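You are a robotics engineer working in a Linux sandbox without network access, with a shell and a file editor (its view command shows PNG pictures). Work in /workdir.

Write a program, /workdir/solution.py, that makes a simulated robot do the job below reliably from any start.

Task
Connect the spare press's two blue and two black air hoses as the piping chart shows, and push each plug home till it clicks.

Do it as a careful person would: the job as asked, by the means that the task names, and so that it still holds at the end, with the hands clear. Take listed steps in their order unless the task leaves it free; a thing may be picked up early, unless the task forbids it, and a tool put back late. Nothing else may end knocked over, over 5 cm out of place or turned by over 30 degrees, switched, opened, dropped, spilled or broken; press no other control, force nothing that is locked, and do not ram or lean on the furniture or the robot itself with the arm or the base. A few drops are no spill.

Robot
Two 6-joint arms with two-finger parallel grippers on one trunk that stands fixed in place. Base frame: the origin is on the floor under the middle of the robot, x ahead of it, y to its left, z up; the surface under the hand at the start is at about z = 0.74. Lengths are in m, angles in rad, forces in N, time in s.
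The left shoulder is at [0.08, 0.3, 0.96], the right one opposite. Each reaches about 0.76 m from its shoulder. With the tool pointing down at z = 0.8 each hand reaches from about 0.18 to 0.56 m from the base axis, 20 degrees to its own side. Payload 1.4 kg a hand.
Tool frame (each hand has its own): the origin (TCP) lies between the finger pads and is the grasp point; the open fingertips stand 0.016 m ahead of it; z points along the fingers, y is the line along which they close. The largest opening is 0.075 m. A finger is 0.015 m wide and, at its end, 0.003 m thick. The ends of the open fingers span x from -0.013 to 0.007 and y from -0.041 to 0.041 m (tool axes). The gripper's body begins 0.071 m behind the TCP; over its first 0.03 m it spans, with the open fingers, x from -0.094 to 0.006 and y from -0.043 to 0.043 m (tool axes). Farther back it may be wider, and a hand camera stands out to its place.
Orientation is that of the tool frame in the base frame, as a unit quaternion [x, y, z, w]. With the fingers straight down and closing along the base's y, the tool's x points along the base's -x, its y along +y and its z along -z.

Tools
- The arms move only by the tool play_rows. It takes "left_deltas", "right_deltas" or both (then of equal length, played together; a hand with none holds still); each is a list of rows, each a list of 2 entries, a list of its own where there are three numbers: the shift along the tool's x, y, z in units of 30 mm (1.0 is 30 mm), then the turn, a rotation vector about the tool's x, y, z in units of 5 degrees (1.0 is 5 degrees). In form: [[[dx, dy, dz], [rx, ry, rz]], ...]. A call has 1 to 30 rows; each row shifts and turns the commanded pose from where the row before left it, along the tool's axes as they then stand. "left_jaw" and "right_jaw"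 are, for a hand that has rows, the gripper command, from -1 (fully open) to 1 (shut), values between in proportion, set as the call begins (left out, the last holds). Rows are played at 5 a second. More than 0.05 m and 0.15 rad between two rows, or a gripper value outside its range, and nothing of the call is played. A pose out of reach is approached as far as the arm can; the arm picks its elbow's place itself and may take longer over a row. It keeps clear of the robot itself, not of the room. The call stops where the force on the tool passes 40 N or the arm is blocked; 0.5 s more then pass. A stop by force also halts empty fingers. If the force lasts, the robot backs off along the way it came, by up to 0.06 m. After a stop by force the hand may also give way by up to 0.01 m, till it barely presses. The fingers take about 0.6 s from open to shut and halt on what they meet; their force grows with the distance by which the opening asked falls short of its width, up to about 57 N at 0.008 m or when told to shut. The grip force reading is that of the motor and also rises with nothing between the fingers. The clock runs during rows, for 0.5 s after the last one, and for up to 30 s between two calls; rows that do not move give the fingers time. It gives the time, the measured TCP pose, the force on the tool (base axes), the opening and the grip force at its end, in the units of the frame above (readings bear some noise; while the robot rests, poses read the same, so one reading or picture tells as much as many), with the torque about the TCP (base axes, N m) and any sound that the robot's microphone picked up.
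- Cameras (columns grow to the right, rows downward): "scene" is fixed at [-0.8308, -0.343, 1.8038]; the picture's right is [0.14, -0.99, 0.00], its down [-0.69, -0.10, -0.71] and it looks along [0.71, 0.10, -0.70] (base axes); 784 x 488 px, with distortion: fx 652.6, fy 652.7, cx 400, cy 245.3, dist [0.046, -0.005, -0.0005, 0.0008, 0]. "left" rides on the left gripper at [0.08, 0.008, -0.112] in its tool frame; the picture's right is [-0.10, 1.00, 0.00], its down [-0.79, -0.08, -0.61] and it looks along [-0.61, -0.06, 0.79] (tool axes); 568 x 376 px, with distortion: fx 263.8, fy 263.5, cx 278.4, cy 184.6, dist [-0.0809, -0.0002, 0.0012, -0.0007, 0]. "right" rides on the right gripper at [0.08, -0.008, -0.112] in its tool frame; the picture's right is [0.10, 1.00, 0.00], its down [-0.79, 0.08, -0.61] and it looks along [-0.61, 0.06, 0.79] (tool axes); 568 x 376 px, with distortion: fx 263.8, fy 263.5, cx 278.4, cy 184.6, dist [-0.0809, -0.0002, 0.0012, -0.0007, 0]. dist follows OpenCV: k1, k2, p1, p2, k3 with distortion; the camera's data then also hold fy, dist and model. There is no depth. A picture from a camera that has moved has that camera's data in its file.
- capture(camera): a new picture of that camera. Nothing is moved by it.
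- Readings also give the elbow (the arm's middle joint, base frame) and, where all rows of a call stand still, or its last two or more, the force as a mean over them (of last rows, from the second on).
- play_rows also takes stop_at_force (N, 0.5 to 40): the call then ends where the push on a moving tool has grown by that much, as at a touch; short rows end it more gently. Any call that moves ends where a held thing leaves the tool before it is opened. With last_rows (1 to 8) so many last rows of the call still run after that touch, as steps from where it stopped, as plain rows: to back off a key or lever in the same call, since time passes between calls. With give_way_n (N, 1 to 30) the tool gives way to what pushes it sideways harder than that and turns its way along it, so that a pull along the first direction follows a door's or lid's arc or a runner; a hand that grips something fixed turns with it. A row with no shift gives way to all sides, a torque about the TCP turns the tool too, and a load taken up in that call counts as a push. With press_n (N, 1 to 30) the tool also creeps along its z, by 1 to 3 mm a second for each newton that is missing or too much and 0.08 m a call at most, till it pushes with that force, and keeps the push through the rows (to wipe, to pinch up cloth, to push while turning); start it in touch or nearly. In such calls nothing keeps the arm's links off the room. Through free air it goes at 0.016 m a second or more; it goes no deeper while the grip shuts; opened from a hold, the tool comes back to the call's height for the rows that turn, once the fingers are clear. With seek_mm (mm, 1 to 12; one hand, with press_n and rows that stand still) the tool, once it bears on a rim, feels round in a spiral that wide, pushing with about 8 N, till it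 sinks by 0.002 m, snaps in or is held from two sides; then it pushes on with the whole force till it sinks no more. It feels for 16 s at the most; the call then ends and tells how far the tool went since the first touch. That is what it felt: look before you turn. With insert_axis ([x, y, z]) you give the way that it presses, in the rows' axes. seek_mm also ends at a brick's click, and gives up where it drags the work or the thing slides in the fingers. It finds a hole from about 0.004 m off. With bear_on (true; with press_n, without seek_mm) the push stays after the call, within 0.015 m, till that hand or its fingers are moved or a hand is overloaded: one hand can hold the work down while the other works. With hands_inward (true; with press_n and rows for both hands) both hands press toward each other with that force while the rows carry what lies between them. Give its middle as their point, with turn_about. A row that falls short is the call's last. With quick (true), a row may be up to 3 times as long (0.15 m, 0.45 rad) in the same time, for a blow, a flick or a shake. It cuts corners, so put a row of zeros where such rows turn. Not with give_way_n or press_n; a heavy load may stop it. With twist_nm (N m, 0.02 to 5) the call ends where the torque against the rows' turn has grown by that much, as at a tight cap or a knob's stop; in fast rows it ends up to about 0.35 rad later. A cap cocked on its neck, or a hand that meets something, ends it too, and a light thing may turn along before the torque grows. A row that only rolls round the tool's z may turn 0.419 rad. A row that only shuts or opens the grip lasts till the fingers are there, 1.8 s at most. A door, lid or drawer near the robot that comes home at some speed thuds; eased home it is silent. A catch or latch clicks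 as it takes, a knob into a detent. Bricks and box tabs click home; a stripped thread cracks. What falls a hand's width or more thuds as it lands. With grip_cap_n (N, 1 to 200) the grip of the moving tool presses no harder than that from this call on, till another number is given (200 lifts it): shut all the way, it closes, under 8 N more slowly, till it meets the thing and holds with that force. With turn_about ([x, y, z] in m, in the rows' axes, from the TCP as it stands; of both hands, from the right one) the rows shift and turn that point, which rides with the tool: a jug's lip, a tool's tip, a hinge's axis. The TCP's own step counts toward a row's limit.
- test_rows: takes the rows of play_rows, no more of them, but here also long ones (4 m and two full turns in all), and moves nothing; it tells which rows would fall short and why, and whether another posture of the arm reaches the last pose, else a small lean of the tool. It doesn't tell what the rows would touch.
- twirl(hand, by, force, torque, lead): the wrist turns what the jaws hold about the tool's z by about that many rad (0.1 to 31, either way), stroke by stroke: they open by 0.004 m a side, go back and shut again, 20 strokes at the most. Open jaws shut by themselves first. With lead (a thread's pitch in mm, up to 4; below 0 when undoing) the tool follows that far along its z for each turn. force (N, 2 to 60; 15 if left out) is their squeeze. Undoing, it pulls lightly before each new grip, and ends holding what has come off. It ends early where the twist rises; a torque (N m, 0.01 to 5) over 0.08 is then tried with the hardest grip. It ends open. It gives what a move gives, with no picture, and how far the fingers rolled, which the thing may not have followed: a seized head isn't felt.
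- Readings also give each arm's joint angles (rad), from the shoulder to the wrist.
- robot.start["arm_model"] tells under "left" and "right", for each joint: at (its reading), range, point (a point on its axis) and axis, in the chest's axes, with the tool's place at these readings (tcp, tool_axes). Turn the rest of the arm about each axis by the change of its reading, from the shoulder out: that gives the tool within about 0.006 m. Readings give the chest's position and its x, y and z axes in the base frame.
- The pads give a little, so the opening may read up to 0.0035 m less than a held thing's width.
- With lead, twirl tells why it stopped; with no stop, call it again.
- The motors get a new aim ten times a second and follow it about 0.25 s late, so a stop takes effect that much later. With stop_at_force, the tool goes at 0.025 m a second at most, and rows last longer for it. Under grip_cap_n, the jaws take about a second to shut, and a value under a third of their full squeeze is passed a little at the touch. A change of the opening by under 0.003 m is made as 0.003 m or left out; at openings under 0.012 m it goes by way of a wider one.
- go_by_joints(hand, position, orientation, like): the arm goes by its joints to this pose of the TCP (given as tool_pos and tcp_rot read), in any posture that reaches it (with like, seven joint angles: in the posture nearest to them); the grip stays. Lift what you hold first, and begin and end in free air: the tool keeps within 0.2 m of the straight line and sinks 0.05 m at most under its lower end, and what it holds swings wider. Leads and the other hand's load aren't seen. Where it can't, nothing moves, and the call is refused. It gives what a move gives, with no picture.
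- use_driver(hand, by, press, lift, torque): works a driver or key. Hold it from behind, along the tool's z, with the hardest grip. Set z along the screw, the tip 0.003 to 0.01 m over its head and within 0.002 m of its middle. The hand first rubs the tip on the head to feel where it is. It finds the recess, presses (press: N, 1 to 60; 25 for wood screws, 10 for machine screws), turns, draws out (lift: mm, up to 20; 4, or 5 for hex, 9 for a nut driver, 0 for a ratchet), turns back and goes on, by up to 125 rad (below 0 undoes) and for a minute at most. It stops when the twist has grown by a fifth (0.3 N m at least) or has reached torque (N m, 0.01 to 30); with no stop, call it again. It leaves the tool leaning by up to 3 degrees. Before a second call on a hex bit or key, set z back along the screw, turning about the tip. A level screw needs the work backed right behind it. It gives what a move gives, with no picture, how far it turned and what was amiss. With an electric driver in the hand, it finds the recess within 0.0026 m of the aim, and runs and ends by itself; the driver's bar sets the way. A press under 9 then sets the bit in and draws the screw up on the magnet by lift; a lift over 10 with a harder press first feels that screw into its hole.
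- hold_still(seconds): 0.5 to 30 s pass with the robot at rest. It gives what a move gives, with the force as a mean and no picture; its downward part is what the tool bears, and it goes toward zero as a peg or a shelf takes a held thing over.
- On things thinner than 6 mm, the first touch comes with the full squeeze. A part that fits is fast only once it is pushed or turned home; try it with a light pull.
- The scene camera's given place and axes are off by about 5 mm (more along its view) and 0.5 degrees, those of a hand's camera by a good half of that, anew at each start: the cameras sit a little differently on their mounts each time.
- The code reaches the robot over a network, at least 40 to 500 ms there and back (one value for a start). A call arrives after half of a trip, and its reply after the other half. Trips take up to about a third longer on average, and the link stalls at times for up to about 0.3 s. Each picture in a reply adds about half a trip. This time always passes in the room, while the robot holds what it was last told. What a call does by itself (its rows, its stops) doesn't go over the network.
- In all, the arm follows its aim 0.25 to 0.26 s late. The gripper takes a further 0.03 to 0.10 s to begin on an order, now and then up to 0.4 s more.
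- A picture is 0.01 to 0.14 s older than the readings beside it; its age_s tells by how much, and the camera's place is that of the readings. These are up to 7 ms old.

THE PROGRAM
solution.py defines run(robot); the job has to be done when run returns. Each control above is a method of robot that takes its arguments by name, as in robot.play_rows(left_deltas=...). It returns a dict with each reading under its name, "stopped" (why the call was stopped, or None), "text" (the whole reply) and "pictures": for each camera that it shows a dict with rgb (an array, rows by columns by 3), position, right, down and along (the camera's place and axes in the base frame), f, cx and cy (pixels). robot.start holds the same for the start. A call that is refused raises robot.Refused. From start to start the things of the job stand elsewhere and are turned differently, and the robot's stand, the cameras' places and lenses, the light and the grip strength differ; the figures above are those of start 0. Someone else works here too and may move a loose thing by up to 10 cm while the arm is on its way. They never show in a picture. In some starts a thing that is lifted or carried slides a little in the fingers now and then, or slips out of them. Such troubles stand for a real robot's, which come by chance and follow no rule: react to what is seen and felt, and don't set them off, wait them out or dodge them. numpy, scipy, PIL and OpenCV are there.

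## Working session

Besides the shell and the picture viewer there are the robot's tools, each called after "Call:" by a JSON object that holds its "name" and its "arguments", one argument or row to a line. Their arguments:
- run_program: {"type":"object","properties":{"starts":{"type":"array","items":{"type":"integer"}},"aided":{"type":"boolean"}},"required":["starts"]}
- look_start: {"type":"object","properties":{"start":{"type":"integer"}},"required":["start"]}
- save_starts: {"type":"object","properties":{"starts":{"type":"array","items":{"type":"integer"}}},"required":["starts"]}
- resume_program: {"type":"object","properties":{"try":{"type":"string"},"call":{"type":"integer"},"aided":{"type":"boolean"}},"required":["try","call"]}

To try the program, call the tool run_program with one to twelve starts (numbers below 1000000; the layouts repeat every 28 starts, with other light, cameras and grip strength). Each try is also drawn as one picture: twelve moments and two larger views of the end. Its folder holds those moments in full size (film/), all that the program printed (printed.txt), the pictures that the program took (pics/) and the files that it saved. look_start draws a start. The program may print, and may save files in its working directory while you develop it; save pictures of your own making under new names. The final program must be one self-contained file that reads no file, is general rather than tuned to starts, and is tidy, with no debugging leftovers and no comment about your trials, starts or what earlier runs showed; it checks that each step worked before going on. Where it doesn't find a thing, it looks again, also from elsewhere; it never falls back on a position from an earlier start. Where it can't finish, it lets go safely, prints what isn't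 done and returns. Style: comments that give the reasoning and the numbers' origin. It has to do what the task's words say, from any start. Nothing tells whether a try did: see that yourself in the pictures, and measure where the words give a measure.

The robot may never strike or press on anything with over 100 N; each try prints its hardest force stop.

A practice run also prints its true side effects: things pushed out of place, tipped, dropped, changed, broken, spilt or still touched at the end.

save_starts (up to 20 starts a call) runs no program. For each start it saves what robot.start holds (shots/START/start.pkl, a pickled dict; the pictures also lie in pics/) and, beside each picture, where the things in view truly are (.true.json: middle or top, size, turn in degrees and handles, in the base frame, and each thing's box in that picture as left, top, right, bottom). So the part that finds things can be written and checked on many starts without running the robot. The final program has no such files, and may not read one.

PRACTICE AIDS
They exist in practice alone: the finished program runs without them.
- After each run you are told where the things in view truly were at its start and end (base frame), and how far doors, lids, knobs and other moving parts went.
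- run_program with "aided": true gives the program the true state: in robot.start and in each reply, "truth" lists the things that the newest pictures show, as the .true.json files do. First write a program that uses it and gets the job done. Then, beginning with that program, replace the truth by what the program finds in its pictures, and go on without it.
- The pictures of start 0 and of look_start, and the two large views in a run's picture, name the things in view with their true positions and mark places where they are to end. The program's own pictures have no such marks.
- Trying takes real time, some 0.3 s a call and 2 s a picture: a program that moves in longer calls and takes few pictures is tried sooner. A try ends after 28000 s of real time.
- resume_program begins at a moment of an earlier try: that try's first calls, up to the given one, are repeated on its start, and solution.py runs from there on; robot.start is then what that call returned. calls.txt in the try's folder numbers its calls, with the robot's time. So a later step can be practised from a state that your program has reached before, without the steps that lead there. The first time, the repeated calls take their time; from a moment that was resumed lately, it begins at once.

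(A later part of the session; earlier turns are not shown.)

```bash
cd /workdir; cat src/65_hands.py
```

```text
# ---------------------------------------------------------------- handling a plug

HIGH_Z, LOW_Z = 1.03, 0.84  # at the first a hose held at its waist hangs clear of the table, at the second it trails on it
ROCKING = np.array([0, 1, 2, 3, 2, 1, 0, -1, -2, -3, -2, -1, 0]) / 3  # up and down once, in 2.6 s
FIRST_DEPTH = 1.7 * MM  # how deep the tip seems to be when it bears on the port's mouth with 4 N
LOOKS_FARTHER = 2.3 * MM  # than it is: light and blur make a held plug look thin


class Handling:
    """One hand's dealings with one plug."""

    def __init__(self, bench, grip):
        self.bench, self.grip, self.colour = bench, grip, grip.plug.colour
        self.arm = bench.use(grip.hand)
        self.marks = None  # how the held plug showed when it was taken
        self.seen = np.eye(4)  # the press as the last picture had it, relative to the running estimate
        self.blind = False  # whether the platform hides the port

    def sight(self, known, within):
        """Looks for the plug again. Returns it with its frame fitted finely, and whether it showed."""
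        shot = self.bench.look(self.arm)
        close = [plug for plug in self.bench.loose if plug.colour == self.colour and plug.pose[:3, 0] @ known.pose[:3, 0] > 0.7
                 and np.linalg.norm(plug.place - known.place) < within and plug.shot is shot]
        if not close and behind_platform(known.pose, shot.pose):
            return known, True
        plug = min(close, key=lambda plug: np.linalg.norm(plug.place - known.place), default=known)
        pose, found = fit_plug(shot, self.colour, shot.pose, plug.pose, LYING, (4, 3, 2, 1.5) if close else (9, 6, 4, 3, 2, 1.5))
        if found > 0.4:
            plug.pose = pose
        return plug, bool(close) or found > 0.4

    def touch_down(self, goal):
        """Lowers the hand in small steps till it no longer follows. Returns whether it has met something."""
        arm = self.arm
        for height in np.arange(4, -22, -3.5) * MM:
            for down in (0, 2.5, 5):  # friction alone may hold it up against a few newtons
                before = arm.pose[2, 3]
                arm.follow([shifted(goal, height * UP)], 0.012, free=False, down=down)
                if before - arm.pose[2, 3] > (1.2 + 0.3 * bool(down)) * MM or arm.pose[2, 3] < goal[2, 3] + height + 2.5 * MM:
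                    break
            else:
                arm.follow([shifted(goal, (height + MM) * UP)], 0.012, free=False)
                return True
        return False

    def level_plug(self, pose):
        """Takes a plug whose arched hose lifts its tail lightly and presses it flat. Returns its frame in tool axes."""
        arm, slope = self.arm, -pose[2, 0]
        rise = max(RIM[0] * slope + RIM[1] - 0.007, 0)  # it rests on the rim of its barrel
        ray = unit(pose[:3, 3] - (arm.pose @ arm.mount)[:3, 3])
        tail = apply(shifted(pose, ray / ray[2] * rise), (-0.012, 0, 0))
        lying = frame(spin(2, heading_of(pose[:3, 0])), tail + 0.012 * level(heading_of(pose[:3, 0])))
        arm.settle(shifted(self.grip.frame(lying), (rise + 0.012 * slope) * UP), 1.2 * MM)
        held = inverse(arm.pose) @ lying
        arm.grip(SHUT, 5)
        self.touch_down(self.grip.frame(lying))
        return held

    def take(self):
        bench, arm, grip = self.bench, self.arm, self.grip
        plug = grip.plug
        bench.travel(arm, shifted(grip.frame(plug.pose), HOVER * UP), 0.03)
        plug, showed = self.sight(plug, 0.035)
        if not showed:
            raise Setback('the plug is not where it was')
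        grip.plug = plug
        opening, aside = plug.faces[0] - plug.faces[1], np.mean(plug.faces)
        goal = grip.frame(plug.pose, aside)
        if bench.clearance(arm.hand, goal[None], opening)[0] < MM:
            raise Setback('there is no room for the hand')
        arm.follow([shifted(goal, 0.045 * UP), shifted(goal, 0.024 * UP)], 0.015, opening)
        plug, _ = self.sight(plug, 0.015)
        for attempt in range(4):
            if attempt:
                arm.follow([shifted(arm.pose, 0.016 * UP)], 0.012)
            goal = grip.frame(plug.pose, aside)
            arm.settle(shifted(goal, 0.016 * UP), 1.2 * MM)
            arm.follow([shifted(goal, 0.008 * UP)], 0.012, free=False)
            if not self.touch_down(goal):
                raise Setback('the fingers find no table')
            if bench.room(arm.pose[:3, 3] - 0.01 * UP) > 0.012:
                bench.touched_table(arm, grip.plug.crowding < 0.25)
            plug, _ = self.sight(plug, 0.015)
            miss = untwist(inverse(arm.pose) @ grip.frame(plug.pose, aside))
            if abs(miss[3]) < 2.5 * MM and abs(miss[4]) < 4 * MM and abs(miss[2]) < 10 * DEG and abs(miss[1]) < 6 * DEG:
                break
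        if lowest_tip(arm.pose, arm.opening) > TABLE + 8 * MM:  # higher than on a flat hose: shutting might kink one
            raise Setback('the fingers rest on something')
        bench.forget_hose(self.colour, bench.trace(plug)[0])
        # The plug lies on what the fingertips rest on, which may be other hoses.
        ray = unit(plug.place - (arm.pose @ arm.mount)[:3, 3])
        guess = inverse(arm.pose) @ shifted(plug.pose, ray / ray[2] * (lowest_tip(arm.pose, arm.opening) - TABLE))
        if plug.pose[2, 0] < -np.sin(8 * DEG):
            guess = self.level_plug(arm.pose @ guess)
        arm.grip(SHUT)
        # The pads centre the plug and turn it along themselves.
        along = unit(guess[:3, 0] * [1, 0, 1])
        across = np.array([0, np.sign(guess[1, 1]), 0])
        arm.held = frame(np.c_[along, across, np.cross(along, across)], guess[:3, 3] * [1, 0, 1])
        if not self.holds:
            raise Setback('the fingers hold no plug, or more than one')
        arm.follow([shifted(arm.pose, z * UP) for z in (0.015, 0.04)], 0.012)

    def measure_hold(self):
        arm = self.arm
        if behind_platform(arm.pose @ arm.held, arm.pose @ arm.mount):
            arm.follow([shifted(arm.pose, 0.04 * UP)], 0.012)
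        shot = arm.look()  # out of the hand's deep shadow
        arm.held, found = fit_plug(shot, self.colour, arm.mount, arm.held, PINCHED)
        if found < 0.35:
            raise Setback('the plug does not show in the fingers')
        # Among other hoses it may have lain higher or lower than the fingertips told. Its size in the picture
        # tells its distance only roughly, but shows a gross error.
        by_size = fit_plug(shot, self.colour, arm.mount, arm.held, UNSURE)[0]
        farther = self.ray @ (by_size - arm.held)[:3, 3] - LOOKS_FARTHER
        if abs(farther) > (3.5 if self.grip.plug.crowding > 0.6 else 7) * MM:
            arm.held = shifted(arm.held, farther * self.ray)
        self.note_hold(shot)

    def pinch(self):
        """Takes the hose itself."""
        bench, arm, grip = self.bench, self.arm, self.grip
        pose, offsets = grip.plug.pose, np.arange(-16, 17)
        bench.travel(arm, shifted(grip.frame(pose), HOVER * UP), 0.026)
        for height in (0.03, 0.012):
            shot = arm.look()
            across = apply(pose, patch(range(-20, 1, 4), offsets) - 3 * MM * UP)
            shown = sample(shot.maps[self.colour], shot.project(across)).reshape(-1, len(offsets)).mean(0)
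            shown = ndimage.uniform_filter1d(shown, 5)
            if shown.max() < 0.25:
                raise Setback('the hose is not where it was')
            pose = pose @ frame(np.eye(3), (0, offsets[np.argmax(shown - 0.02 * np.abs(offsets))] * MM, 0))
            arm.settle(shifted(grip.frame(pose), height * UP), 2 * MM)
        self.touch_down(grip.frame(pose))
        arm.grip(SHUT)
        arm.held = usual_hold(grip.flip, grip.pitch)
        if not self.holds:
            raise Setback('the fingers hold no hose, or more than one')

    @property
    def holds(self):
        """Whether the fingers stand as far apart as one plug or one hose is thick, less what the pads give."""
        return 0.002 < self.arm.opening < 0.0085 if self.grip.plug.back else 0.0095 < self.arm.opening < 0.016

    @property
    def ray(self):
        """From the camera toward the held plug, in tool axes."""
        return unit((self.arm.held - self.arm.mount)[:3, 3])

    @property
    def tip(self):
        return apply(self.arm.held, (TIP, 0, 0))

    @property
    def covers_nose(self):
        """Whether the fingers would meet the fitting, which reaches 3.7 mm above the axis where they lie."""
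        edge = apply(inverse(self.arm.held), FINGER[:4, [2, 1, 0]] * [1, 0, 1])
        return np.interp(3.7 * MM, edge[:, 2], edge[:, 0]) > TIP - HOME - 0.5 * MM

    def note_hold(self, shot):
        self.marks = landmarks(shot, self.colour, inverse(self.arm.held) @ self.arm.mount)

    def check_hold(self, shot):
        """Allows for it if the plug has slid in the fingers.

        What lies behind it may mimic one of its edges, so the collar and both flanks have to agree.
        """
        arm = self.arm
        if not self.holds:
            raise Setback('the plug has slipped out')
        if not behind_platform(arm.pose @ arm.held, arm.pose @ arm.mount):
            ahead, *wider = landmarks(shot, self.colour, inverse(arm.held) @ arm.mount) - self.marks
            if abs(ahead) > 1.2 and (-np.sign(ahead) * np.array(wider) > 0.4).all():
                along = unit(np.cross(np.cross(self.ray, arm.held[:3, 0]), self.ray))
                arm.held = shifted(arm.held, along * ahead / shot.focal[1] * np.linalg.norm((arm.held - arm.mount)[:3, 3]))

    def release(self):
        arm = self.arm
        arm.relax()
        if arm.held is not None or arm.opening < 0.016:
            arm.grip(max(arm.opening, 0.012) + 0.011)
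        arm.held = None
        rise = shifted(arm.pose, np.outer((0.01, 0.025, 0.05), UP))
        arm.follow([*arm.reachable(rise[:2]), arm.within_reach(rise[2])], 0.015, free=False)

    def lay(self, spot, high=True):
        """Lays the hose down with what is held at that frame, drawing it in so that the rest trails behind."""
        bench, arm = self.bench, self.arm
        goal, side, (runs, _) = self.grip.frame(spot), self.grip.plug.side, run_in(bench, self.grip, spot)
        runs = runs if high else runs[2:]  # lifted, a trailing hose may catch on the platform
        bench.travel(arm, runs[0], None, HIGH_Z if high else LOW_Z, 0.03 if high and not side else 0.11, 0.03)
        if not self.holds:
            raise Setback('the plug has slipped out')
        arm.follow([*runs[1:], shifted(goal, 0.01 * UP)], 0.015)
        self.touch_down(goal)
        self.release()

    def drag(self, spot):
        """Draws a pinched hose, whose other end is seated, to that frame on a low and straight way, or till it is taut."""
        arm = self.arm
        for pose in drag_way(arm.pose, self.grip.frame(spot)):
            arm.follow([pose], 0.012, free=False)
            if np.linalg.norm((pose - arm.pose)[:3, 3]) > 0.025:  # about 4 N
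                break
        arm.relax()
        self.touch_down(shifted(arm.pose, (self.grip.frame(spot) - arm.pose)[2, 3] * UP))
        self.release()

    def draw_out(self, start, length):
        """Takes the plug to that frame, pulls it that far straight on with as much force as it takes, and lets go."""
        arm, way, force = self.arm, start[:3, 0], 4
        line = shifted(self.grip.frame(start), 0.025 * UP)
        arm.follow([between(arm.pose, line, share) for share in (0.3, 0.6, 1)], 0.015, free=False)
        last = 0
        for _ in range(40):
            stopped = arm.push(line, self.tip, force * way)
            now = way @ (apply(arm.pose, self.tip) - apply(line, self.tip))
            if now > length or force > 23 or stopped or not self.holds:
                break
            force, last = max(force + 2 - 0.2 * (now - last) / MM, 4), now
        arm.relax()
        if now > length - 0.05 and now - last > 0.025:  # when the hose comes free, the hand runs on toward the table's edge
            now = min(length, PULLS[0]) - 0.02
            arm.follow([shifted(line, now * way)], 0.015, free=False)
        self.touch_down(shifted(line, now * way - 0.025 * UP))
        self.release()

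    def depth(self, port, free=True, search=False):
        """The held plug's tip relative to the port's mouth, and the press's frame.

        That is the one of a new picture, or, where the platform hides too much, of the last that showed it.
        """
        bench, arm = self.bench, self.arm
        self.blind = behind_platform(bench.press @ port_frame(port, 0), arm.pose @ arm.mount)
        if search or not self.blind:
            shot = bench.look(arm, search)
            if free:  # at the port, its ring spoils the plug's outline
                self.check_hold(shot)
            if shot.view is not None:
                self.seen = inverse(bench.press) @ arm.pose @ arm.mount @ inverse(shot.view)
            elif search or not free or behind_platform(bench.press @ port_frame('4' if PORT_U[port] > 0 else '1', 0), shot.pose):
                self.blind = True
            else:
                raise Setback('the press is not where it was')
        press = bench.press @ self.seen
        return apply(inverse(press) @ arm.pose, self.tip) - mouth(port), press

    def line_at(self, port, press):
        """The tool's frame with the tip in the port's mouth, and the way in."""
        return press @ port_frame(port, 0) @ inverse(self.arm.held), press[:3, 1]

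    def line_up(self, port, offset):
        """Brings the tip before the port by sight. Returns the tool's frame for the first touch, and the way in."""
        arm = self.arm
        for depth, within in ((-0.005, 1.5 * MM), (-0.004, 0.7 * MM), (-0.003, 0.7 * MM), (-0.003, 1 * MM)):
            tip, press = self.depth(port, depth == -0.005)
            line, way = self.line_at(port, shifted(press, press[:3, :3] @ offset))
            if np.hypot(*(tip - offset)[::2]) < within and tip[1] > -0.0065 and depth > -0.005:
                break
            if self.covers_nose or self.bench.clearance(arm.hand, line[None], 0.014, port)[0] < -5 * MM:
                raise Setback('the plug sits badly in the fingers')
            arm.settle(shifted(line, depth * way), 0.5 * MM, self.tip, 3)
        return line, way

    def feed(self, line, way):
        """Moves along the line till the plug meets something. Returns how far its tip then is beside the line.

        A push through free air would swing the tip upward.
        """
        arm = self.arm
        for depth in np.arange(-1, 14, 2) * MM:
            goal = shifted(line, depth * way)
            arm.follow([goal], 0.012, free=False)
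            miss = apply(goal, self.tip) - apply(arm.pose, self.tip)
            if way @ miss > 2.8 * MM or np.linalg.norm(np.cross(way, miss)) > 3 * MM:
                break
        return np.linalg.norm(np.cross(way, miss))

    def rocking(self, port, angle):
        """Nods up and down by that angle, as far as the hand has room."""
        arm, nods = self.arm, ROCKING * angle
        room = self.bench.clearance(arm.hand, nodded(arm.pose, self.tip, self.bench.press[:3, 1], nods), 0.014, port)
        return nods[room > min(room[0], 0) - 2 * MM]

    def press_home(self, port, snaps, height):
        """Pushes ever harder till the plug snaps in. height is that of its tip while it is straight in the bore.

        A straight plug takes 16 to 18 N, and one cocked by 4 degrees more than the press stands at its ends.
        Its tilt is not known that well, so it is rocked up and down through the straight.
        """
        arm, force, lift, slides = self.arm, 15.0, -0.8, 0
        tip, press = self.depth(port, False)
        for angle in np.array([4.5, 4.5, 6, 7.5, 9, 9]) * DEG:
            if slides == 2 or abs(tip[0]) > 7 * MM or abs(tip[2]) > 10 * MM:
                return
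            # A hand that sinks or rides up cocks the plug in the fingers, so that is countered.
            lift = np.clip(lift - 0.6 * (tip[2] - height) / MM, -4, 3)
            (line, way), start = self.line_at(port, shifted(press, height * UP)), apply(arm.pose, self.tip)
            arm.push(line, self.tip, force * way + lift * UP, self.rocking(port, angle))
            slid = way @ (apply(arm.pose, self.tip) - start) - (arm.snaps > snaps) * HOME / 2
            if slid > 5 * MM:
                self.bench.press_slid(PORT_U[port], slid)
            if arm.snaps > snaps:
                return
            before, (tip, press) = apply(press, mouth(port)), self.depth(port, False)
            moved = way @ (apply(press, mouth(port)) - before) > 4 * MM
            force, slides = force + 1.15 * (not moved), slides + moved

    def before_port(self, port, press, height):
        """The tool's frame with the tip that high above the port and 12 mm before it, or as far as there is room.

        Within 18 mm of the robot's body the arm stays short of its goal. Nose down, the hand leans less far back.
        """
        arm = self.arm
        gaps, nods = (a.ravel() for a in np.meshgrid(np.arange(12 * MM, 4.5 * MM - height / 2, -MM), np.array([0, 3, 6]) * DEG))
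        tips = frame(spin(2, np.pi / 2) @ spin(1, nods), mouth(port) + np.outer(gaps, (0, -1, 0)) + height * UP)
        poses = press @ tips @ frame(np.eye(3), (-TIP, 0, 0)) @ inverse(arm.held)
        got = gaps + np.nan_to_num(body_room(arm.hand, arm.angles(poses), 0.014) - 0.018).clip(max=0)
        room = self.bench.clearance(arm.hand, poses, 0.014, port).clip(max=0.009)
        return poses[np.argmax(3 * room + got.clip(max=0.005) + 0.1 * gaps - 0.025 * nods)]

    def duck(self, anchor):
        """Carries the plug low over the anchor's and dips it beside the cylinder, so that its hose slips under the platform.

        Carried higher all the way, the hose rides up the platform's side and may stay leaning on it.
        Returns whether there was need and room for that.
        """
        bench, arm, side = self.bench, self.arm, np.sign(PORT_U[anchor])
        if bench.room(apply(bench.press, (side * 0.08, -0.18, 0.09))) > 0.05:
            return False
        v, z = (a.ravel() for a in np.meshgrid(np.arange(-0.1, -0.06, 0.005), np.arange(0.025, 0.06, 0.005)))
        poses = bench.press @ frame(spin(2, np.pi / 2), np.c_[np.full(len(v), side * 0.097), v, z]) @ inverse(arm.held)
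        cost = 0.1 * tightness(bench.clearance(arm.hand, poses, 0.014) - 3 * MM) + z
        if cost.min() == np.inf:
            return False
        bench.travel(arm, poses[cost.argmin()], None, LOW_Z - 0.02, 0.11, 0.025)
        # It stays low till its tail is 33 mm from the platform: rising nearer to that, the hose hooks round the corner.
        way = shifted(poses[cost.argmin()], np.outer(np.arange(0, 0.051, 0.01), -side * bench.press[:3, 0]))
        tips, tails = ((way @ arm.held @ (x, 0, 0, 1))[:, :3] for x in (TIP, -TIP))
        free = np.cumprod((bench.clearance(arm.hand, way, 0.014) > 4 * MM) & (bench.room(tips) > 7 * MM))
        last = np.argmax(free * next(gaps_to([PLATFORM], tails))[0].clip(max=0.033))
        if last:
            arm.follow(way[1:last + 1], 0.012)
        return True

    def approach(self, port, ducked):
        """Brings the plug down in front of the port, looking on the way.

        It keeps low if its hose has ducked under the platform, which would else turn it in the fingers.
        """
        bench, arm = self.bench, self.arm
        for top in (0.025 if ducked else 0.05, 0.05, 0.05):
            bench.travel(arm, self.before_port(port, bench.press, top), None, LOW_Z - 0.05 + top, 0.11, 0.025)
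            _, press = self.depth(port, search=True)
            if arm.shot.view is not None and np.linalg.norm((self.before_port(port, press, top) - arm.pose)[:3, 3]) < 0.025:
                break
        else:
            raise Setback('the port is not where it was')
        arm.follow([self.before_port(port, press, z) for z in np.linspace((top + 0.025) / 2, 0.025, 2)], 0.012)
        _, press = self.depth(port)
        arm.follow([self.before_port(port, press, z) for z in (0.012, 0)], 0.012)

    def try_bore(self, port, line, way, wary):
        """Pushes gently, then harder. Returns where the tip is at the first push, and whether it is in the bore."""
        arm = self.arm
        arm.push(line, self.tip, 4 * way)
        first = self.depth(port, False)[0] - [0, 2.5 * MM * self.blind, 0]  # the joints' readings add what the arm bends
        # A tip that stops early is farther from the camera than it seemed, so it is too low, and would be cocked.
        if wary and first[1] < FIRST_DEPTH - (3 if self.blind else 1.2) * MM:
            return first, False
        arm.push(line, self.tip, 11 * way, self.rocking(port, 2.5 * DEG))
        # In the bore it gains 1.6 to 4 mm between these pushes, on the rim 0.6 mm at most.
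        return first, self.depth(port, False)[0][1] - first[1] > (1.3 + 4.2 * self.blind) * MM

    def listen(self):
        """If the hose's other plug has come out, seating this one would leave that lying among the seated hoses."""
        if self.arm.pops:
            raise Setback('a plug was heard to pop out')

    def seat(self, port, anchor=None):
        bench, arm = self.bench, self.arm
        self.listen()
        self.measure_hold()
        self.approach(port, anchor is not None and self.duck(anchor))
        self.listen()
        snaps = arm.snaps
        for attempt, offset in enumerate(np.array([(0, 0, 0)] * 3 + [(0, 0, 2.5), (0, 0, -2.5), (2, 0, 0), (-2, 0, 0)]) * MM):
            line, way = self.line_up(port, offset)
            first, entered = None, False
            try:
                if self.feed(line, way) < 3 * MM:
                    first, entered = self.try_bore(port, line, way, attempt < 2)
                if entered:
                    self.press_home(port, snaps, np.clip(first[2], -1.5 * MM, 1.5 * MM))
            except Setback as why:
                print(why)
                entered = True
            if arm.snaps > snaps:
                bench.plugged.add(port)
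                self.release()
                return
            arm.relax()
            for _ in range(1 + entered):
                arm.follow([shifted(arm.pose, -0.007 * way)], 0.012, free=False)
            if entered:
                break  # the plug has turned in the fingers, so it is gripped anew
            if first is not None:  # where it met the port tells how far from the camera the tip really is
                ray = unit(self.tip - arm.mount[:3, 3])
                farther = (FIRST_DEPTH - first[1]) / (way @ arm.pose[:3, :3] @ ray)
                arm.held = shifted(arm.held, ray * np.clip(farther, -0.01, 0.01))
                if not behind_platform(arm.pose @ arm.held, arm.pose @ arm.mount):
                    self.note_hold(arm.look())
        raise Setback(f'the plug does not go into port {port}')

    def give_up(self, anchor):
        """After a setback: lays down a plug that is still held, where it can be taken again, and lifts the hand."""
        bench, arm, grip = self.bench, self.arm, self.grip
        arm.relax()
        if arm.held is not None and self.holds and arm.pose[2, 3] > TABLE + 0.03:
            spots = Spots(bench, anchor)
            cost = spots.cost + spots.reach(grip.hand, grip.flip, grip.pitch, 15 * DEG)
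            cost = cost + 6 * np.linalg.norm(spots.frames[:, :3, 3] - grip.plug.place, axis=1)
            cost = cost + np.abs(wrap(heading_of(spots.frames[:, :3, 0]) - heading_of(grip.plug.pose[:3, 0])))
            for spot in spots.frames[np.argsort(cost)[[0, 10, 40]]]:
                try:
                    return self.lay(spot, False)
                except Setback:
                    if not self.holds:
                        break
        if arm.held is not None or arm.pose[2, 3] < TRAVEL_Z:
            self.release()
```

```bash
cd /workdir; cat src/50_bench.py; cat dev/d15.py; cat dev/d11.py
```

```text
# ---------------------------------------------------------------- what stands where

SHOULDERS = np.array([[(0.06 - x, y - half, 0), (0.06 + x, y + half, top)] for y in (-0.3, 0.3)
                      for x, half, top in ((0.046, 0.048, 1.1), (0.03, 0.1, 0.885))])  # as test_rows has them
POSTS = np.array([[(-0.06, -0.06, 0), (0.06, 0.06, 2.0)], *SHOULDERS])  # these can't be passed overhead
# The chart stands somewhere within these, in the press's frame. It leans back at 54 degrees.
CHART_BOXES = np.array([[(-0.27, 0.07 + 0.72 * rise, 0), (0.27, 0.45, rise)] for rise in np.arange(0.015, 0.28, 0.025)])
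CELL, CORNER, CELLS = 2.5 * MM, np.array([-0.6, -1.1]), (640, 880)
GRID = np.dstack([*np.moveaxis(CORNER + CELL * np.moveaxis(np.indices(CELLS), 0, -1), -1, 0), np.full(CELLS, LYING_Z)])
TRAVEL_Z = 0.85  # the fingertips then pass over seated plugs and all of the press but its knob


def cells_of(X):
    i = np.clip((X[..., :2] - CORNER) / CELL + 0.5, 0, np.array(CELLS) - 1).astype(int)
    return i[..., 0], i[..., 1]


def lookout(hand, degrees):
    """A tool frame high above the table, that far outward round the shoulder."""
    return from_polar(hand, np.array([degrees * DEG * SIDE[hand], 0.24, 0.99, 0, 0, 0]))


def behind_platform(plug, camera):
    """Whether the platform hides part of a plug at that frame from the camera, or nearly so."""
    return hidden_by(PLATFORM[None], apply(plug, patch((-16, 8), (-8, 8))), camera[:3, 3], 8 * MM).any()


def lowest_tip(pose, opening):
    """How high the lowest corner of the fingertips is."""
    return apply(pose, [(x, s * opening / 2, FINGERTIP) for x in (-0.007, FINGER_BACK) for s in (-1, 1)])[:, 2].min()


def hand_points(hand, poses, opening):
    """Points on the underside of the hand and its camera at these frames."""
    z = np.r_[16:-45:-6, -53, -62] * MM
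    thick, far = (np.interp(-z, -FINGER[:, 0], FINGER[:, i]) for i in (1, 2))
    far = np.minimum(far, -0.0185 + 0.95 * z)  # the slanting edge as it collides is straight
    points = [np.c_[FINGER_BACK + (far - FINGER_BACK) * k, s * (opening / 2 + thick * (1 - 0.7 * k)), z]
              for s in (-1, 1) for k in (0, 0.5, 1)]
    points.append([(x, y, -0.071) for x in np.linspace(-0.094, 0.006, 5) for y in (-0.05, -0.025, 0, 0.025, 0.05)])
    ball = unit([(x, y, z) for x in (-1, 0, 1) for y in (-1, 0, 1) for z in (0, 1) if x or y or z])
    points += [(0.084, 0, -0.117) + 0.022 * ball, [(0.03, 0, -0.11), (0.05, 0, -0.11)]]
    R, p = poses[..., :3, :3], poses[..., :3, 3]
    # A wrist motor sticks out on the side away from the shoulder.
    wrist = p - R @ WRIST_TO_TCP
    motor = wrist + 0.11 * level(heading_of(wrist - arm_base(hand))) - 0.04 * UP
    return np.concatenate([np.vstack(points) @ np.swapaxes(R, -1, -2) + p[..., None, :], motor[..., None, :]], -2)


def gaps_to(boxes, X):
    x, y, z = np.moveaxis(X.astype(np.float32), -1, 0)
    for low, high in np.float32(boxes):
        across, along = np.maximum(low[0] - x, x - high[0]), np.maximum(low[1] - y, y - high[1])
        yield np.hypot(across.clip(0), along.clip(0)) + np.maximum(across, along).clip(max=0), z - high[2]


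def body_room(hand, q, opening):
    """How far the hand is from the robot's own body, which the robot judges by its readings."""
    points = hand_points(hand, tool_frame(hand, q), opening)
    motor = np.linalg.norm(points - arm_base(hand), axis=-1) - 0.069  # the shoulder's
    return np.min([motor, *(np.maximum(*gap) for gap in gaps_to([PLATFORM, *POSTS], points))], axis=(0, -1))


class Bench:
    """Keeps the press's place and both arms' joint offsets up to date from the pictures (a Kalman filter),
    and knows how high things stand everywhere."""

    UNKNOWNS, PRESS, ARM = 23, slice(20, 23), {'left': slice(0, 10), 'right': slice(10, 20)}

    def __init__(self, robot):
        self.arms = {hand: Arm(robot, hand) for hand in SIDE}
        self.place = None  # x, y and yaw of the press
        unsure = np.r_[np.array([0.6, 0.9, 0.8, 3, 2, 3]) * DEG, np.array([3, 4, 2]) * MM, 0.4 * DEG]
        self.spread = np.diag(np.r_[unsure, unsure, 0.05, 0.05, 0.2] ** 2)
        self.plugged = set()
        self.chart = None  # the press's frame when it was found: the chart stands behind that
        self.loose, self.failed = [], []  # the plugs on the table, and the grips that have failed
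        self.ground = {name: np.zeros(CELLS, np.float32) for name in ('seen', 'table', *COLOURS)}  # as last seen

    @property
    def press(self):
        return frame(spin(2, self.place[2]), (*self.place[:2], TABLE))

    def expect(self, arm):
        """The camera's frame relative to the press, and how that changes with the unknowns."""
        def view(change):
            x, y, yaw = self.place + change[self.PRESS]
            camera = arm.pose_with(arm.error + change[self.ARM[arm.hand]]) @ arm.mount
            return inverse(frame(spin(2, yaw), (x, y, TABLE))) @ camera
        expected = view(np.zeros(self.UNKNOWNS))
        return expected, np.array([untwist(inverse(expected) @ view(1e-5 * e)) for e in np.eye(self.UNKNOWNS)]).T / 1e-5

    def learn(self, miss, H, noise):
        gain = self.spread @ H.T @ np.linalg.inv(H @ self.spread @ H.T + noise)
        change = gain @ miss
        self.spread -= gain @ H @ self.spread
        self.place = self.place + change[self.PRESS]
        for arm in self.arms.values():
            arm.error = arm.error + change[self.ARM[arm.hand]]

    def doubt_press(self, distance):
        self.spread[self.PRESS, self.PRESS] += np.diag([distance, distance, distance / 0.15]) ** 2

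    def press_slid(self, u, distance):
        """Pushed near one end, the press turns about a point beyond its middle, as pictures of it show."""
        self.place = self.place + distance * np.r_[0.5 * self.press[:2, 1], np.sign(u) / 0.4]
        self.doubt_press(0.003 + 0.3 * abs(distance))

    def doubt_arm(self, arm):
        """The offsets change a little with the posture."""
        own = self.ARM[arm.hand]
        self.spread[own, own] += np.diag(np.array([0.02, 0.06, 0.06, 0.15, 0.15, 0.1, 0, 0, 0, 0]) * DEG) ** 2

    def observe(self, arm, shot, search=False):
        """Finds the press in the picture and learns from it. Returns the camera's frame relative to it, or None."""
        unmodelled, fit = spread_of(0.3 * DEG, 1.2 * MM), None
        if self.place is not None:
            expected, H = self.expect(arm)
            spread = H @ self.spread @ H.T + unmodelled
            fit = fit_press(shot, [expected], expected, 4 * spread, self.plugged)
            in_view = shot.shows(shot.project(PRESS_EDGES.point, expected)).mean()
            search |= in_view > 0.6 and not behind_platform(self.press, shot.pose) and np.linalg.norm(expected[:3, 3]) < 0.45
            if fit is None and in_view > 0.2:
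                near = np.random.default_rng(0).multivariate_normal(np.zeros(6), 2 * spread + spread_of(DEG, 4 * MM), 1500)
                fit = fit_press(shot, climb(shot, expected @ twist(near), 30), expected, 25 * spread, self.plugged)
        if fit is None and search:
            starts = search_press(shot)
            fit = fit_press(shot, starts, starts[0], spread_of(5 * DEG, 0.03), self.plugged, 60) if len(starts) else None
            if fit is not None:
                press = shot.pose @ inverse(fit[0])
                if press[2, 2] < np.cos(12 * DEG) or abs(press[2, 3] - TABLE) > 0.05:
                    return None
                self.place = np.r_[press[:2, 3], heading_of(press[:3, 0])]
                self.chart = self.press if self.chart is None else self.chart
                self.doubt_press(0.03)
        if fit is None:
            return None
        seen, noise = fit[0], np.linalg.inv(fit[1] + np.linalg.inv(spread_of(5 * DEG, 0.03))) + unmodelled
        expected, H = self.expect(arm)
        miss = untwist(inverse(expected) @ seen)
        if miss @ np.linalg.solve(H @ self.spread @ H.T + noise, miss) > 40:
            self.doubt_press(0.01)  # too far off for chance: it has been moved
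        self.learn(miss, H, noise)
        shot.pose = arm.pose @ arm.mount
        return seen

    def touched_table(self, arm, surely):
        """Learns from fingertips that rest on the table; unless that is sure, they may rest on a hose."""
        def height(change):
            return lowest_tip(arm.pose_with(arm.error + change[self.ARM[arm.hand]]), arm.opening)
        now = height(np.zeros(self.UNKNOWNS))
        H = np.array([[(height(1e-5 * e) - now) / 1e-5 for e in np.eye(self.UNKNOWNS)]])
        self.doubt_arm(arm)
        if now - TABLE < (9 if surely else 2) * MM + 2 * np.sqrt(H @ self.spread @ H.T):
            self.learn(np.array([TABLE - now]), H, np.eye(1) * (0.5 * MM) ** 2)

    def look(self, arm, search=False):
        shot = arm.look()
        shot.view = self.observe(arm, shot, search)
        if self.place is not None and arm.held is None:
            self.note_table(shot)
        return shot

    def in_sight(self, shot, X, pose=None):
        """Which points the picture shows, near enough and not behind the press or the platform."""
        pose = shot.pose if pose is None else pose
        eye, back = pose[:3, 3], inverse(self.press)
        seen = shot.shows(shot.project(X, pose)) & (np.linalg.norm(X - eye, axis=1) < min(0.52, 2.4 * (eye[2] - TABLE)))
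        seen[seen] = ~hidden_by(PLATFORM[None], X[seen], eye, 4 * MM)
        seen[seen] = ~hidden_by(PRESS_BOXES[1:], apply(back, X[seen]), apply(back, eye), MM)
        return seen

    def note_table(self, shot):
        """Enters what lies on the table in this picture, in place of what was known there."""
        low, high = (cells_of(shot.pose[:3, 3] + d) for d in (-0.42, 0.42))
        window = np.s_[low[0]:high[0], low[1]:high[1]]
        places = GRID[window]
        seen = self.in_sight(shot, places.reshape(-1, 3)).reshape(places.shape[:2])
        uv, ground = shot.project(places[seen]), {}
        for name in ('table', 'metal', *COLOURS):
            ground[name] = np.zeros(seen.shape, np.float32)
            ground[name][seen] = sample(shot.maps[name], uv)
        for name, known in self.ground.items():
            known[window][seen] = ground[name][seen] if name in ground else 1
        old = [plug for plug in self.loose if not self.in_sight(shot, apply(plug.pose, patch((-32, 0, 30), (-14, 14)))).all()
               and self.ground['table'][cells_of(apply(plug.pose, patch(range(-15, 11, 5), (-5, 0, 5))))].mean() < 0.85]
        # The platform's dark edge may look like a plug's collar.
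        new = [plug for plug in spot_plugs(shot, places, ground)
               if not self.is_seated(shot, plug) and not behind_platform(plug.pose, shot.pose)]
        for plug in new:
            same = [other for other in old if other.colour == plug.colour and np.linalg.norm(other.place - plug.place) < 0.03]
            if same:
                old.remove(min(same, key=lambda other: np.linalg.norm(other.place - plug.place)))
        known, self.loose = old + sorted(new, key=lambda plug: plug.score), []
        for colour in COLOURS:  # where there seem to be too many, the newest and clearest are believed
            self.loose += [plug for plug in reversed(known) if plug.colour == colour][:self.unplugged(colour)]

    def unplugged(self, colour):
        return sum(COLOUR_OF[port] == colour for port in PORT_U if port not in self.plugged)

    def trace(self, plug):
        """Follows the plug's hose over the map, as the best of many smooth paths along its colour.

        Returns the path, and the side of the plug to which the hose bends: 1 for its left, -1 for its right.
        """
        likely = blur(np.maximum(self.ground[plug.colour], 0.25 * (1 - self.ground['table'])), 0.8).clip(0, 0.5)
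        paths, start = apply(plug.pose, [[(-TIP, 0, 0)]]), heading_of(-plug.pose[:3, 0])
        headings, scores, turns = np.array([start]), np.zeros(1), np.arange(-28, 29, 7) * DEG
        for along in np.arange(0, HOSE_LENGTH, 0.008) / HOSE_LENGTH:
            parent, turn = np.repeat(np.arange(len(paths)), len(turns)), np.tile(turns, len(paths))
            headings = headings[parent] + turn
            ends = paths[parent, -1] + 0.008 * level(headings)
            stiffness = 0.3 if 0.35 < along < 0.65 else 3  # it bends mostly in the middle
            scores = scores[parent] + sample(likely, ((ends[:, :2] - CORNER) / CELL)[:, ::-1]) - stiffness * turn ** 2
            order = np.argsort(-scores)
            _, first = np.unique(np.c_[(*cells_of(ends), np.rint(headings / 0.25))][order], axis=0, return_index=True)
            keep = order[np.sort(first)[:600]]
            paths, headings, scores = np.concatenate([paths[parent[keep]], ends[keep, None]], 1), headings[keep], scores[keep]
        best = np.argmax(scores + 2 * np.any([np.linalg.norm(paths[:, -1] - other.place, axis=1) < 0.03 for other in self.loose
                                              if other.colour == plug.colour and other is not plug], axis=0))
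        return paths[best], 1 if headings[best] < start else -1

    def stretches(self, colour, path, farthest):
        """Places at which a hose can be pinched, up to that far along the path from its plug."""
        for i in range(round(farthest / 0.008), 4, -2):
            pose = frame(spin(2, heading_of(path[i - 2] - path[i + 2])), path[i])
            beside = apply(pose, patch(range(-24, 5, 4), (-17, -14, -11, -8, 8, 11, 14, 17)))
            if self.ground[colour][cells_of(path[i - 2:i + 3])].mean() > 0.2:
                yield Stretch(colour, pose, path, 0.008 * i, 4 * (1 - self.ground['table'][cells_of(beside)].mean()))

    def forget_hose(self, colour, path):
        """Takes the hose along this path off the map, as it is about to be moved."""
        # The path begins at the tail of one plug, and ends about at the other.
        gone = [other for other in self.loose if other.colour == colour
                and (np.linalg.norm(apply(other.pose, (-TIP, 0, 0)) - path[0]) < 0.01
                     or np.linalg.norm(other.place - path[-1]) < 0.03)]
        self.loose = [other for other in self.loose if other not in gone]
        hose = np.zeros(CELLS, np.uint8)
        for X in (path, *(apply(other.pose, patch((-20, 20), (0,))) for other in gone)):
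            cv2.polylines(hose, [np.c_[cells_of(X)][:, ::-1].astype(np.int32)], False, 1, 7)
        self.ground['table'][hose > 0], self.ground[colour][hose > 0] = 1, 0

    def failures(self, grip):
        """A cost for trying again where a grip has failed, most of all in the same way.

        A hose that could not be pinched may stand off the table for some way.
        """
        return sum(1.5 + ((old.hand, old.flip) == (grip.hand, grip.flip)) + (old.pitch == grip.pitch) for old in self.failed
                   if np.linalg.norm(old.plug.place - grip.plug.place) < (0.06 if old.plug.back and grip.plug.back else 0.015))

    def is_seated(self, shot, plug):
        """Whether what was taken for a plug on the table is one in a port, in the same line of sight."""
        eye = shot.pose[:3, 3]
        return any(np.linalg.norm(np.cross(apply(self.press, mouth(port) - [0, 0.01, 0]) - eye, unit(plug.place - eye))) < 0.012
                   for port in self.plugged)

    def gaps(self, X, port=None):
        """For each box that the hands must keep off: how far the points lie beside it, and how far above its top.

        The fitting of the port that is being worked on is left out.
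        """
        yield from gaps_to([PLATFORM], X)
        if self.place is not None:
            fittings = [[mouth(other) - [RING, 0.04 * (other in self.plugged), PORT_Z], mouth(other) + [RING, 0.013, RING]]
                        for other in PORT_U if other != port]
            now, at_first = apply(inverse(self.press), X), apply(inverse(self.chart), X)
            yield from gaps_to([*PRESS_BOXES, *fittings], now)
            at_first[..., 1] = np.minimum(at_first[..., 1], now[..., 1])  # the chart is behind the press wherever that has slid
            yield from gaps_to(CHART_BOXES, at_first)

    def too_low(self, hand, poses, opening, margin):
        """By how much the hand at these frames has to rise to keep the margin; below 0 where it is clear."""
        return np.max([np.where(beside < margin, margin - above, -1).max(-1)
                       for beside, above in self.gaps(hand_points(hand, poses, opening))], axis=0)

    def room(self, X, port=None):
        """How far points are from the nearest fixture."""
        return np.min([np.maximum(*gap) for gap in self.gaps(X, port)], axis=0)

    def clearance(self, hand, poses, opening, port=None):
        """How far the hand at these frames is from the nearest fixture; -1 where the arm can't reach."""
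        kept, q = np.full(poses.shape[:-2], -1.0), self.arms[hand].angles(poses)
        reached = joint_room(q) > 0.05
        kept[reached] = np.minimum(self.room(hand_points(hand, poses[reached], opening), port).min(-1),
                                   body_room(hand, q[reached], opening))
        return kept

    def route(self, arm, start, goal, opening, height, lane=None):
        """Frames round the shoulder from above the start to above the goal, at that height at least.

        With lane, they keep that far in front of the press's middle while they pass it, and go round
        the platform rather than over it, where a carried hose would stay lying.
        """
        ends = np.array([polar(arm.hand, start), polar(arm.hand, goal)])
        way = np.linspace(*ends, int(np.abs((ends[1] - ends[0]) / [0.06, 0.02, 1, 0.12, 0.12, 0.12]).max()) + 3)
        if lane is not None:
            detours = np.arange(-0.3, 0.1, 0.005)
            tried = way[1:-1, None] + detours[:, None] * [0, 1, 0, 0, 0, 0]
            tried[..., 2] = np.maximum(tried[..., 2], height)
            poses = from_polar(arm.hand, tried)
            u, v, _ = np.moveaxis(apply(inverse(self.press), poses[..., :3, 3]), -1, 0)
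            cost = (np.abs(detours) + 3 * (v + lane - 2 * (np.abs(u) - 0.24).clip(0)).clip(0)
                    + 30 * (0.215 - tried[..., 1]).clip(0) + 10 * self.too_low(arm.hand, poses, opening, 0.018).clip(0))
            way[1:-1, 1] += detours[cost.argmin(1)]
        floor = way[:, 2] + self.too_low(arm.hand, from_polar(arm.hand, way), opening, 0.02 if lane is None else 0.01)
        way[:, 2] = np.maximum(way[:, 2], ndimage.maximum_filter1d(np.maximum(floor, height), 7))
        for _ in range(25):  # up there the arm reaches less far, and the wrist bends down less
            q = arm.angles(from_polar(arm.hand, way))
            way[:, 1] += 0.004 * (body_room(arm.hand, q, opening) < 0.004) - 0.01 * ~(q[:, 2] > JOINT_LOW[2] - 0.05)
            way[:, 4] += 2 * DEG * (q[:, 3] > JOINT_HIGH[3] - 0.06)
        return from_polar(arm.hand, way)

    def travel(self, arm, goal, opening=None, height=TRAVEL_Z, lane=None, step=0.04):
        """Takes the hand up, round its shoulder and down to the frame."""
        poses = self.route(arm, arm.pose, goal, max(arm.opening, opening or 0), height, lane)
        if poses[0, 2, 3] > arm.pose[2, 3] + 0.005:
            # It rises straight at first, since the fingers may stand between things.
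            clear = shifted(arm.pose, min(poses[0, 2, 3] - arm.pose[2, 3], 0.11) * UP)
            rise = np.array([between(arm.pose, clear, 0.25), between(arm.pose, clear, 0.6), between(clear, poses[0], 0.5)])
            arm.follow([*arm.reachable(rise), poses[0]])
        arm.follow(poses[1:], step, opening)
        if poses[-1, 2, 3] > goal[2, 3] + 0.005:
            arm.settle(poses[-1], 0.004, tries=1)
            arm.follow([between(poses[-1], goal, 0.5), goal], 0.015)
        self.doubt_arm(arm)

    def park(self, arm):
        """Puts an arm out of the other's way, if it isn't."""
        if arm.pose[1, 3] * SIDE[arm.hand] < 0.42 or arm.pose[2, 3] < 0.93:
            self.travel(arm, lookout(arm.hand, 45))

    def use(self, hand):
        self.park(self.arms['left' if hand == 'right' else 'right'])
        return self.arms[hand]
exec(open('/workdir/dev/lib.py').read())
# RUN:n:port:used:plugged-count
order=[p for h in HOSES for p in h[1:]];ims=[]
for spec in sys.argv[1:]:
    run,n,port,used,k=spec.split(':');port=port.replace('_',' ')
    job,b=rebuilt(run,int(n),order[:int(k)],24);print(spec,' '.join(p.colour[2]+uvh(b,p.pose) for p in b.loose))
    im=draw_ground(b,crop=False)
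    for p in b.loose: cv2.polylines(im,[np.c_[cells_of(b.trace(p)[0])][:,::-1].astype(np.int32)],False,(0,255,0),1)
    ims.append(im[::-1,::-1][100:450,160:760])
    old=Spots.best
    def best(s,g,*a):
        r=old(s,g,*a);print('    ',uvh(b,g.plug.pose),g.hand,g.flip,round(g.pitch/DEG),'%.2f'%g.plug.back,'->',uvh(b,r[0]),'%.1f'%r[1]);return r
    Spots.best=best;job.moves[port]=[{'l':'left','r':'right'}[c] for c in used]
    g,s=job.choose([p for p in b.loose if p.colour==COLOUR_OF[port]],port);Spots.best=old
    print('  =>',g and (uvh(b,g.plug.pose),g.hand,g.flip),s is not None and uvh(b,s),flush=True)
while len(ims)%2: ims.append(ims[0]*0)
cv2.imwrite('/tmp/a.png',np.vstack([np.hstack(ims[i:i+2]) for i in range(0,len(ims),2)]))
exec(open('/workdir/dev/lib.py').read())
# A/B of the onward costs at each choice of a lay in these runs
import re,inspect
class Stop(Exception): pass
def fake(s,grip,spot,port,anchor=None):
    OUT.append('%s %s %s'%(port,grip and (uvh(b,grip.plug.pose),grip.hand,grip.flip,round(grip.pitch/DEG),'%.2f'%grip.plug.back),'SEAT' if spot is None else uvh(b,spot)));raise Stop
Job.bring=fake;Job.make_room=lambda s:None;Job.survey=lambda s,c:None;Job.free_hose=lambda s:False
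new=Spots.best
src=open('/workdir/src/60_plan.py').read();src=src[src.index('class Spots'):].replace("+ 1.5 * used.count(hand) + REGRIP * ((hand, flip) == (grip.hand, grip.flip) and grip.plug.side != 0)","")
ns=dict(globals());exec(src,ns);old=ns['Spots'].best
for run in sys.argv[1:]:
    used={p:[] for p in PORT_U};seen=set();port=None
    for l in open(f'runs/{run}/log.txt'):
        m=re.match(r'\[(\d+)\] choose (\d|\w+ [AB]) (.*)',l)
        if m: n,port,lay=int(m[1]),m[2],not l.strip().endswith('None');line=l.strip()
        m=re.match(r'\[(\d+)\] take \w+ \S+ (\w+)',l)
        if m and port and lay:
            job,b=bench_at(run,n,40);OUT=[]
            for f in (old,new):
                Spots.best=f;job.moves={p:list(v) for p,v in used.items()};job.clearings=dict.fromkeys(PORT_U,0)
                try: job.step()
                except Stop: pass
            print(run,n,'same' if OUT[0]==OUT[1] else '\n   real '+line[:120]+'\n   old '+OUT[0]+'\n   new '+OUT[1],flush=True)
            used[port].append(m[2]);port=None
```

```bash
cd /workdir; cat dev/ed.py; grep -n "moves" src/*.py dev/hook.py dev/lib.py; grep -n "WAIST\|^LEG\|HOSE_LENGTH" src/35_plug.py src/30_press.py; sed -n '/^class Stretch/,$p' src/35_plug.py; sed -n '/def rebuilt/,/^def /p' dev/lib.py
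```

```text
def sub(f,a,b):
    f='/workdir/src/'+f if '/' not in f else f
    s=open(f).read();assert s.count(a)==1,(f,a,s.count(a));open(f,'w').write(s.replace(a,b))
def cut(f,a,b,new):
    f='/workdir/src/'+f if '/' not in f else f
    s=open(f).read();i=s.index(a);j=s.index(b,i) if b else len(s);open(f,'w').write(s[:i]+new+s[j:])
src/10_kin.py:95:# moves, and the signs are changed so that both arms share one set of formulas.
src/10_kin.py:133:    """How a point of the tool moves with each joint (3 x 6)."""
src/20_cam.py:120:    expected and spread (6 x 6 covariance, of moves about the pivot frame) are what is known beforehand.
src/35_plug.py:75:    moves = np.array([(0, 0, 4 * DEG * a, x * MM, y * MM, 0) for a, x, y in itertools.product((0, -1, 1), repeat=3)])
src/35_plug.py:88:                tried = best @ twist(moves * step)
src/70_job.py:5:MOST_SETBACKS, MOST_MOVES = 24, 36  # a job without trouble takes 3 to 6 moves
src/70_job.py:20:        self.moves = {port: [] for port in PORT_U}  # the hand of each move that was to lay a plug ready for the port
src/70_job.py:120:        paths, fuss = [], 0 if anchor else np.clip(15 - 1.5 * len(self.moves[port]), 0, 12)
src/70_job.py:143:                spot, more = spots.best(grip, port, self.moves[port])
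src/70_job.py:154:            self.moves[port].append(grip.hand)
src/70_job.py:253:        for _ in range(30):  # the force eases off as the press moves, or it would run on
src/70_job.py:417:        while setbacks < MOST_SETBACKS and sum(map(len, self.moves.values())) < MOST_MOVES:
dev/hook.py:85:def save(): _pk.dump(MOVES,open('moves.pkl','wb'));_pk.dump(LOG,open('log.pkl','wb'))
dev/hook.py:106:    b=j.bench;print('cpu %d'%(_time.process_time()-t0),'moves',sum(map(len,j.moves.values())),'shift',(untwist(inverse(b.chart)@b.press)/np.repeat([DEG,MM],3))[2:5].round());save()
src/35_plug.py:10:HOSE_LENGTH, LEG = 0.38, 0.2  # between its plugs, and from a plug's middle to its bend
src/35_plug.py:11:WAIST = 0.17  # so far behind a plug's middle, just short of the bend, the hose is still straight
src/35_plug.py:160:    back, side, slack = 0.0, 0, HOSE_LENGTH
src/35_plug.py:191:        self.back = min(far + TIP, WAIST)  # behind the plug
src/35_plug.py:192:        self.slack = HOSE_LENGTH - far  # to its other plug
src/35_plug.py:194:        self.side = np.sign(apply(inverse(pose), path[28])[1]) if self.back > 0.7 * WAIST else 0
class Stretch:
    """A piece of hose that is taken in place of its plug, which lies that far back along the path."""

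    faces, score = (0.013, -0.013), 1

    def __init__(self, colour, pose, path=None, far=0.0, crowding=0.0):
        self.colour, self.pose, self.place, self.path, self.crowding = colour, pose, pose[:3, 3], path, crowding
        self.back = min(far + TIP, WAIST)  # behind the plug
        self.slack = HOSE_LENGTH - far  # to its other plug
        # At the waist: whether the other leg lies to its left (1) or to its right (-1).
        self.side = np.sign(apply(inverse(pose), path[28])[1]) if self.back > 0.7 * WAIST else 0
def rebuilt(run,upto,plugged,ground=40):
    """bench of an unlogged run from its high pictures"""
    import os
    from PIL import Image
    files=sorted((int(os.path.basename(f).split('_')[0]),f) for f in glob.glob(f'/workdir/runs/{run}/pics/*.json') if not os.path.basename(f).startswith('000'))
    job=Job(FakeRobot(0));b=job.bench
    def pic(f): return dict(json.load(open(f)),rgb=np.array(Image.open(f[:-4]+'png').convert('RGB')))
    for h,a in b.arms.items():
        p=json.load(open(f'/workdir/runs/{run}/pics/000_{h}.json'));a.first=a.q=joints_for(h,camT(p)@inverse(a.given_mount))
    H=[]
    for n,f in files:
        h=f.split('_')[-1][:-5];a=b.arms[h];T=camT(json.load(open(f)))@inverse(a.given_mount)
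        if T[2,3]>.9 and n<=upto: H.append((n,f,a,joints_for(h,T)))
    keep=H[:14]+H[14:][-ground:]
    for i,(n,f,a,q) in enumerate(keep):
        a.q=q;a.opening=.075 if i<4 else .02;P=pic(f)
        a.robot=type('R',(),{'capture':lambda s,camera:{'pictures':{camera:P}}})()
        if i<2: a.mount=fit_mount(a.look(),a.given_mount)[0];continue
        if i==14: b.chart=b.press;b.plugged=set(plugged);b.loose=[];b.doubt_press(.02)
        b.doubt_arm(a);b.look(a,search=b.place is None)
    job.calibrated=True
    return job,b
```

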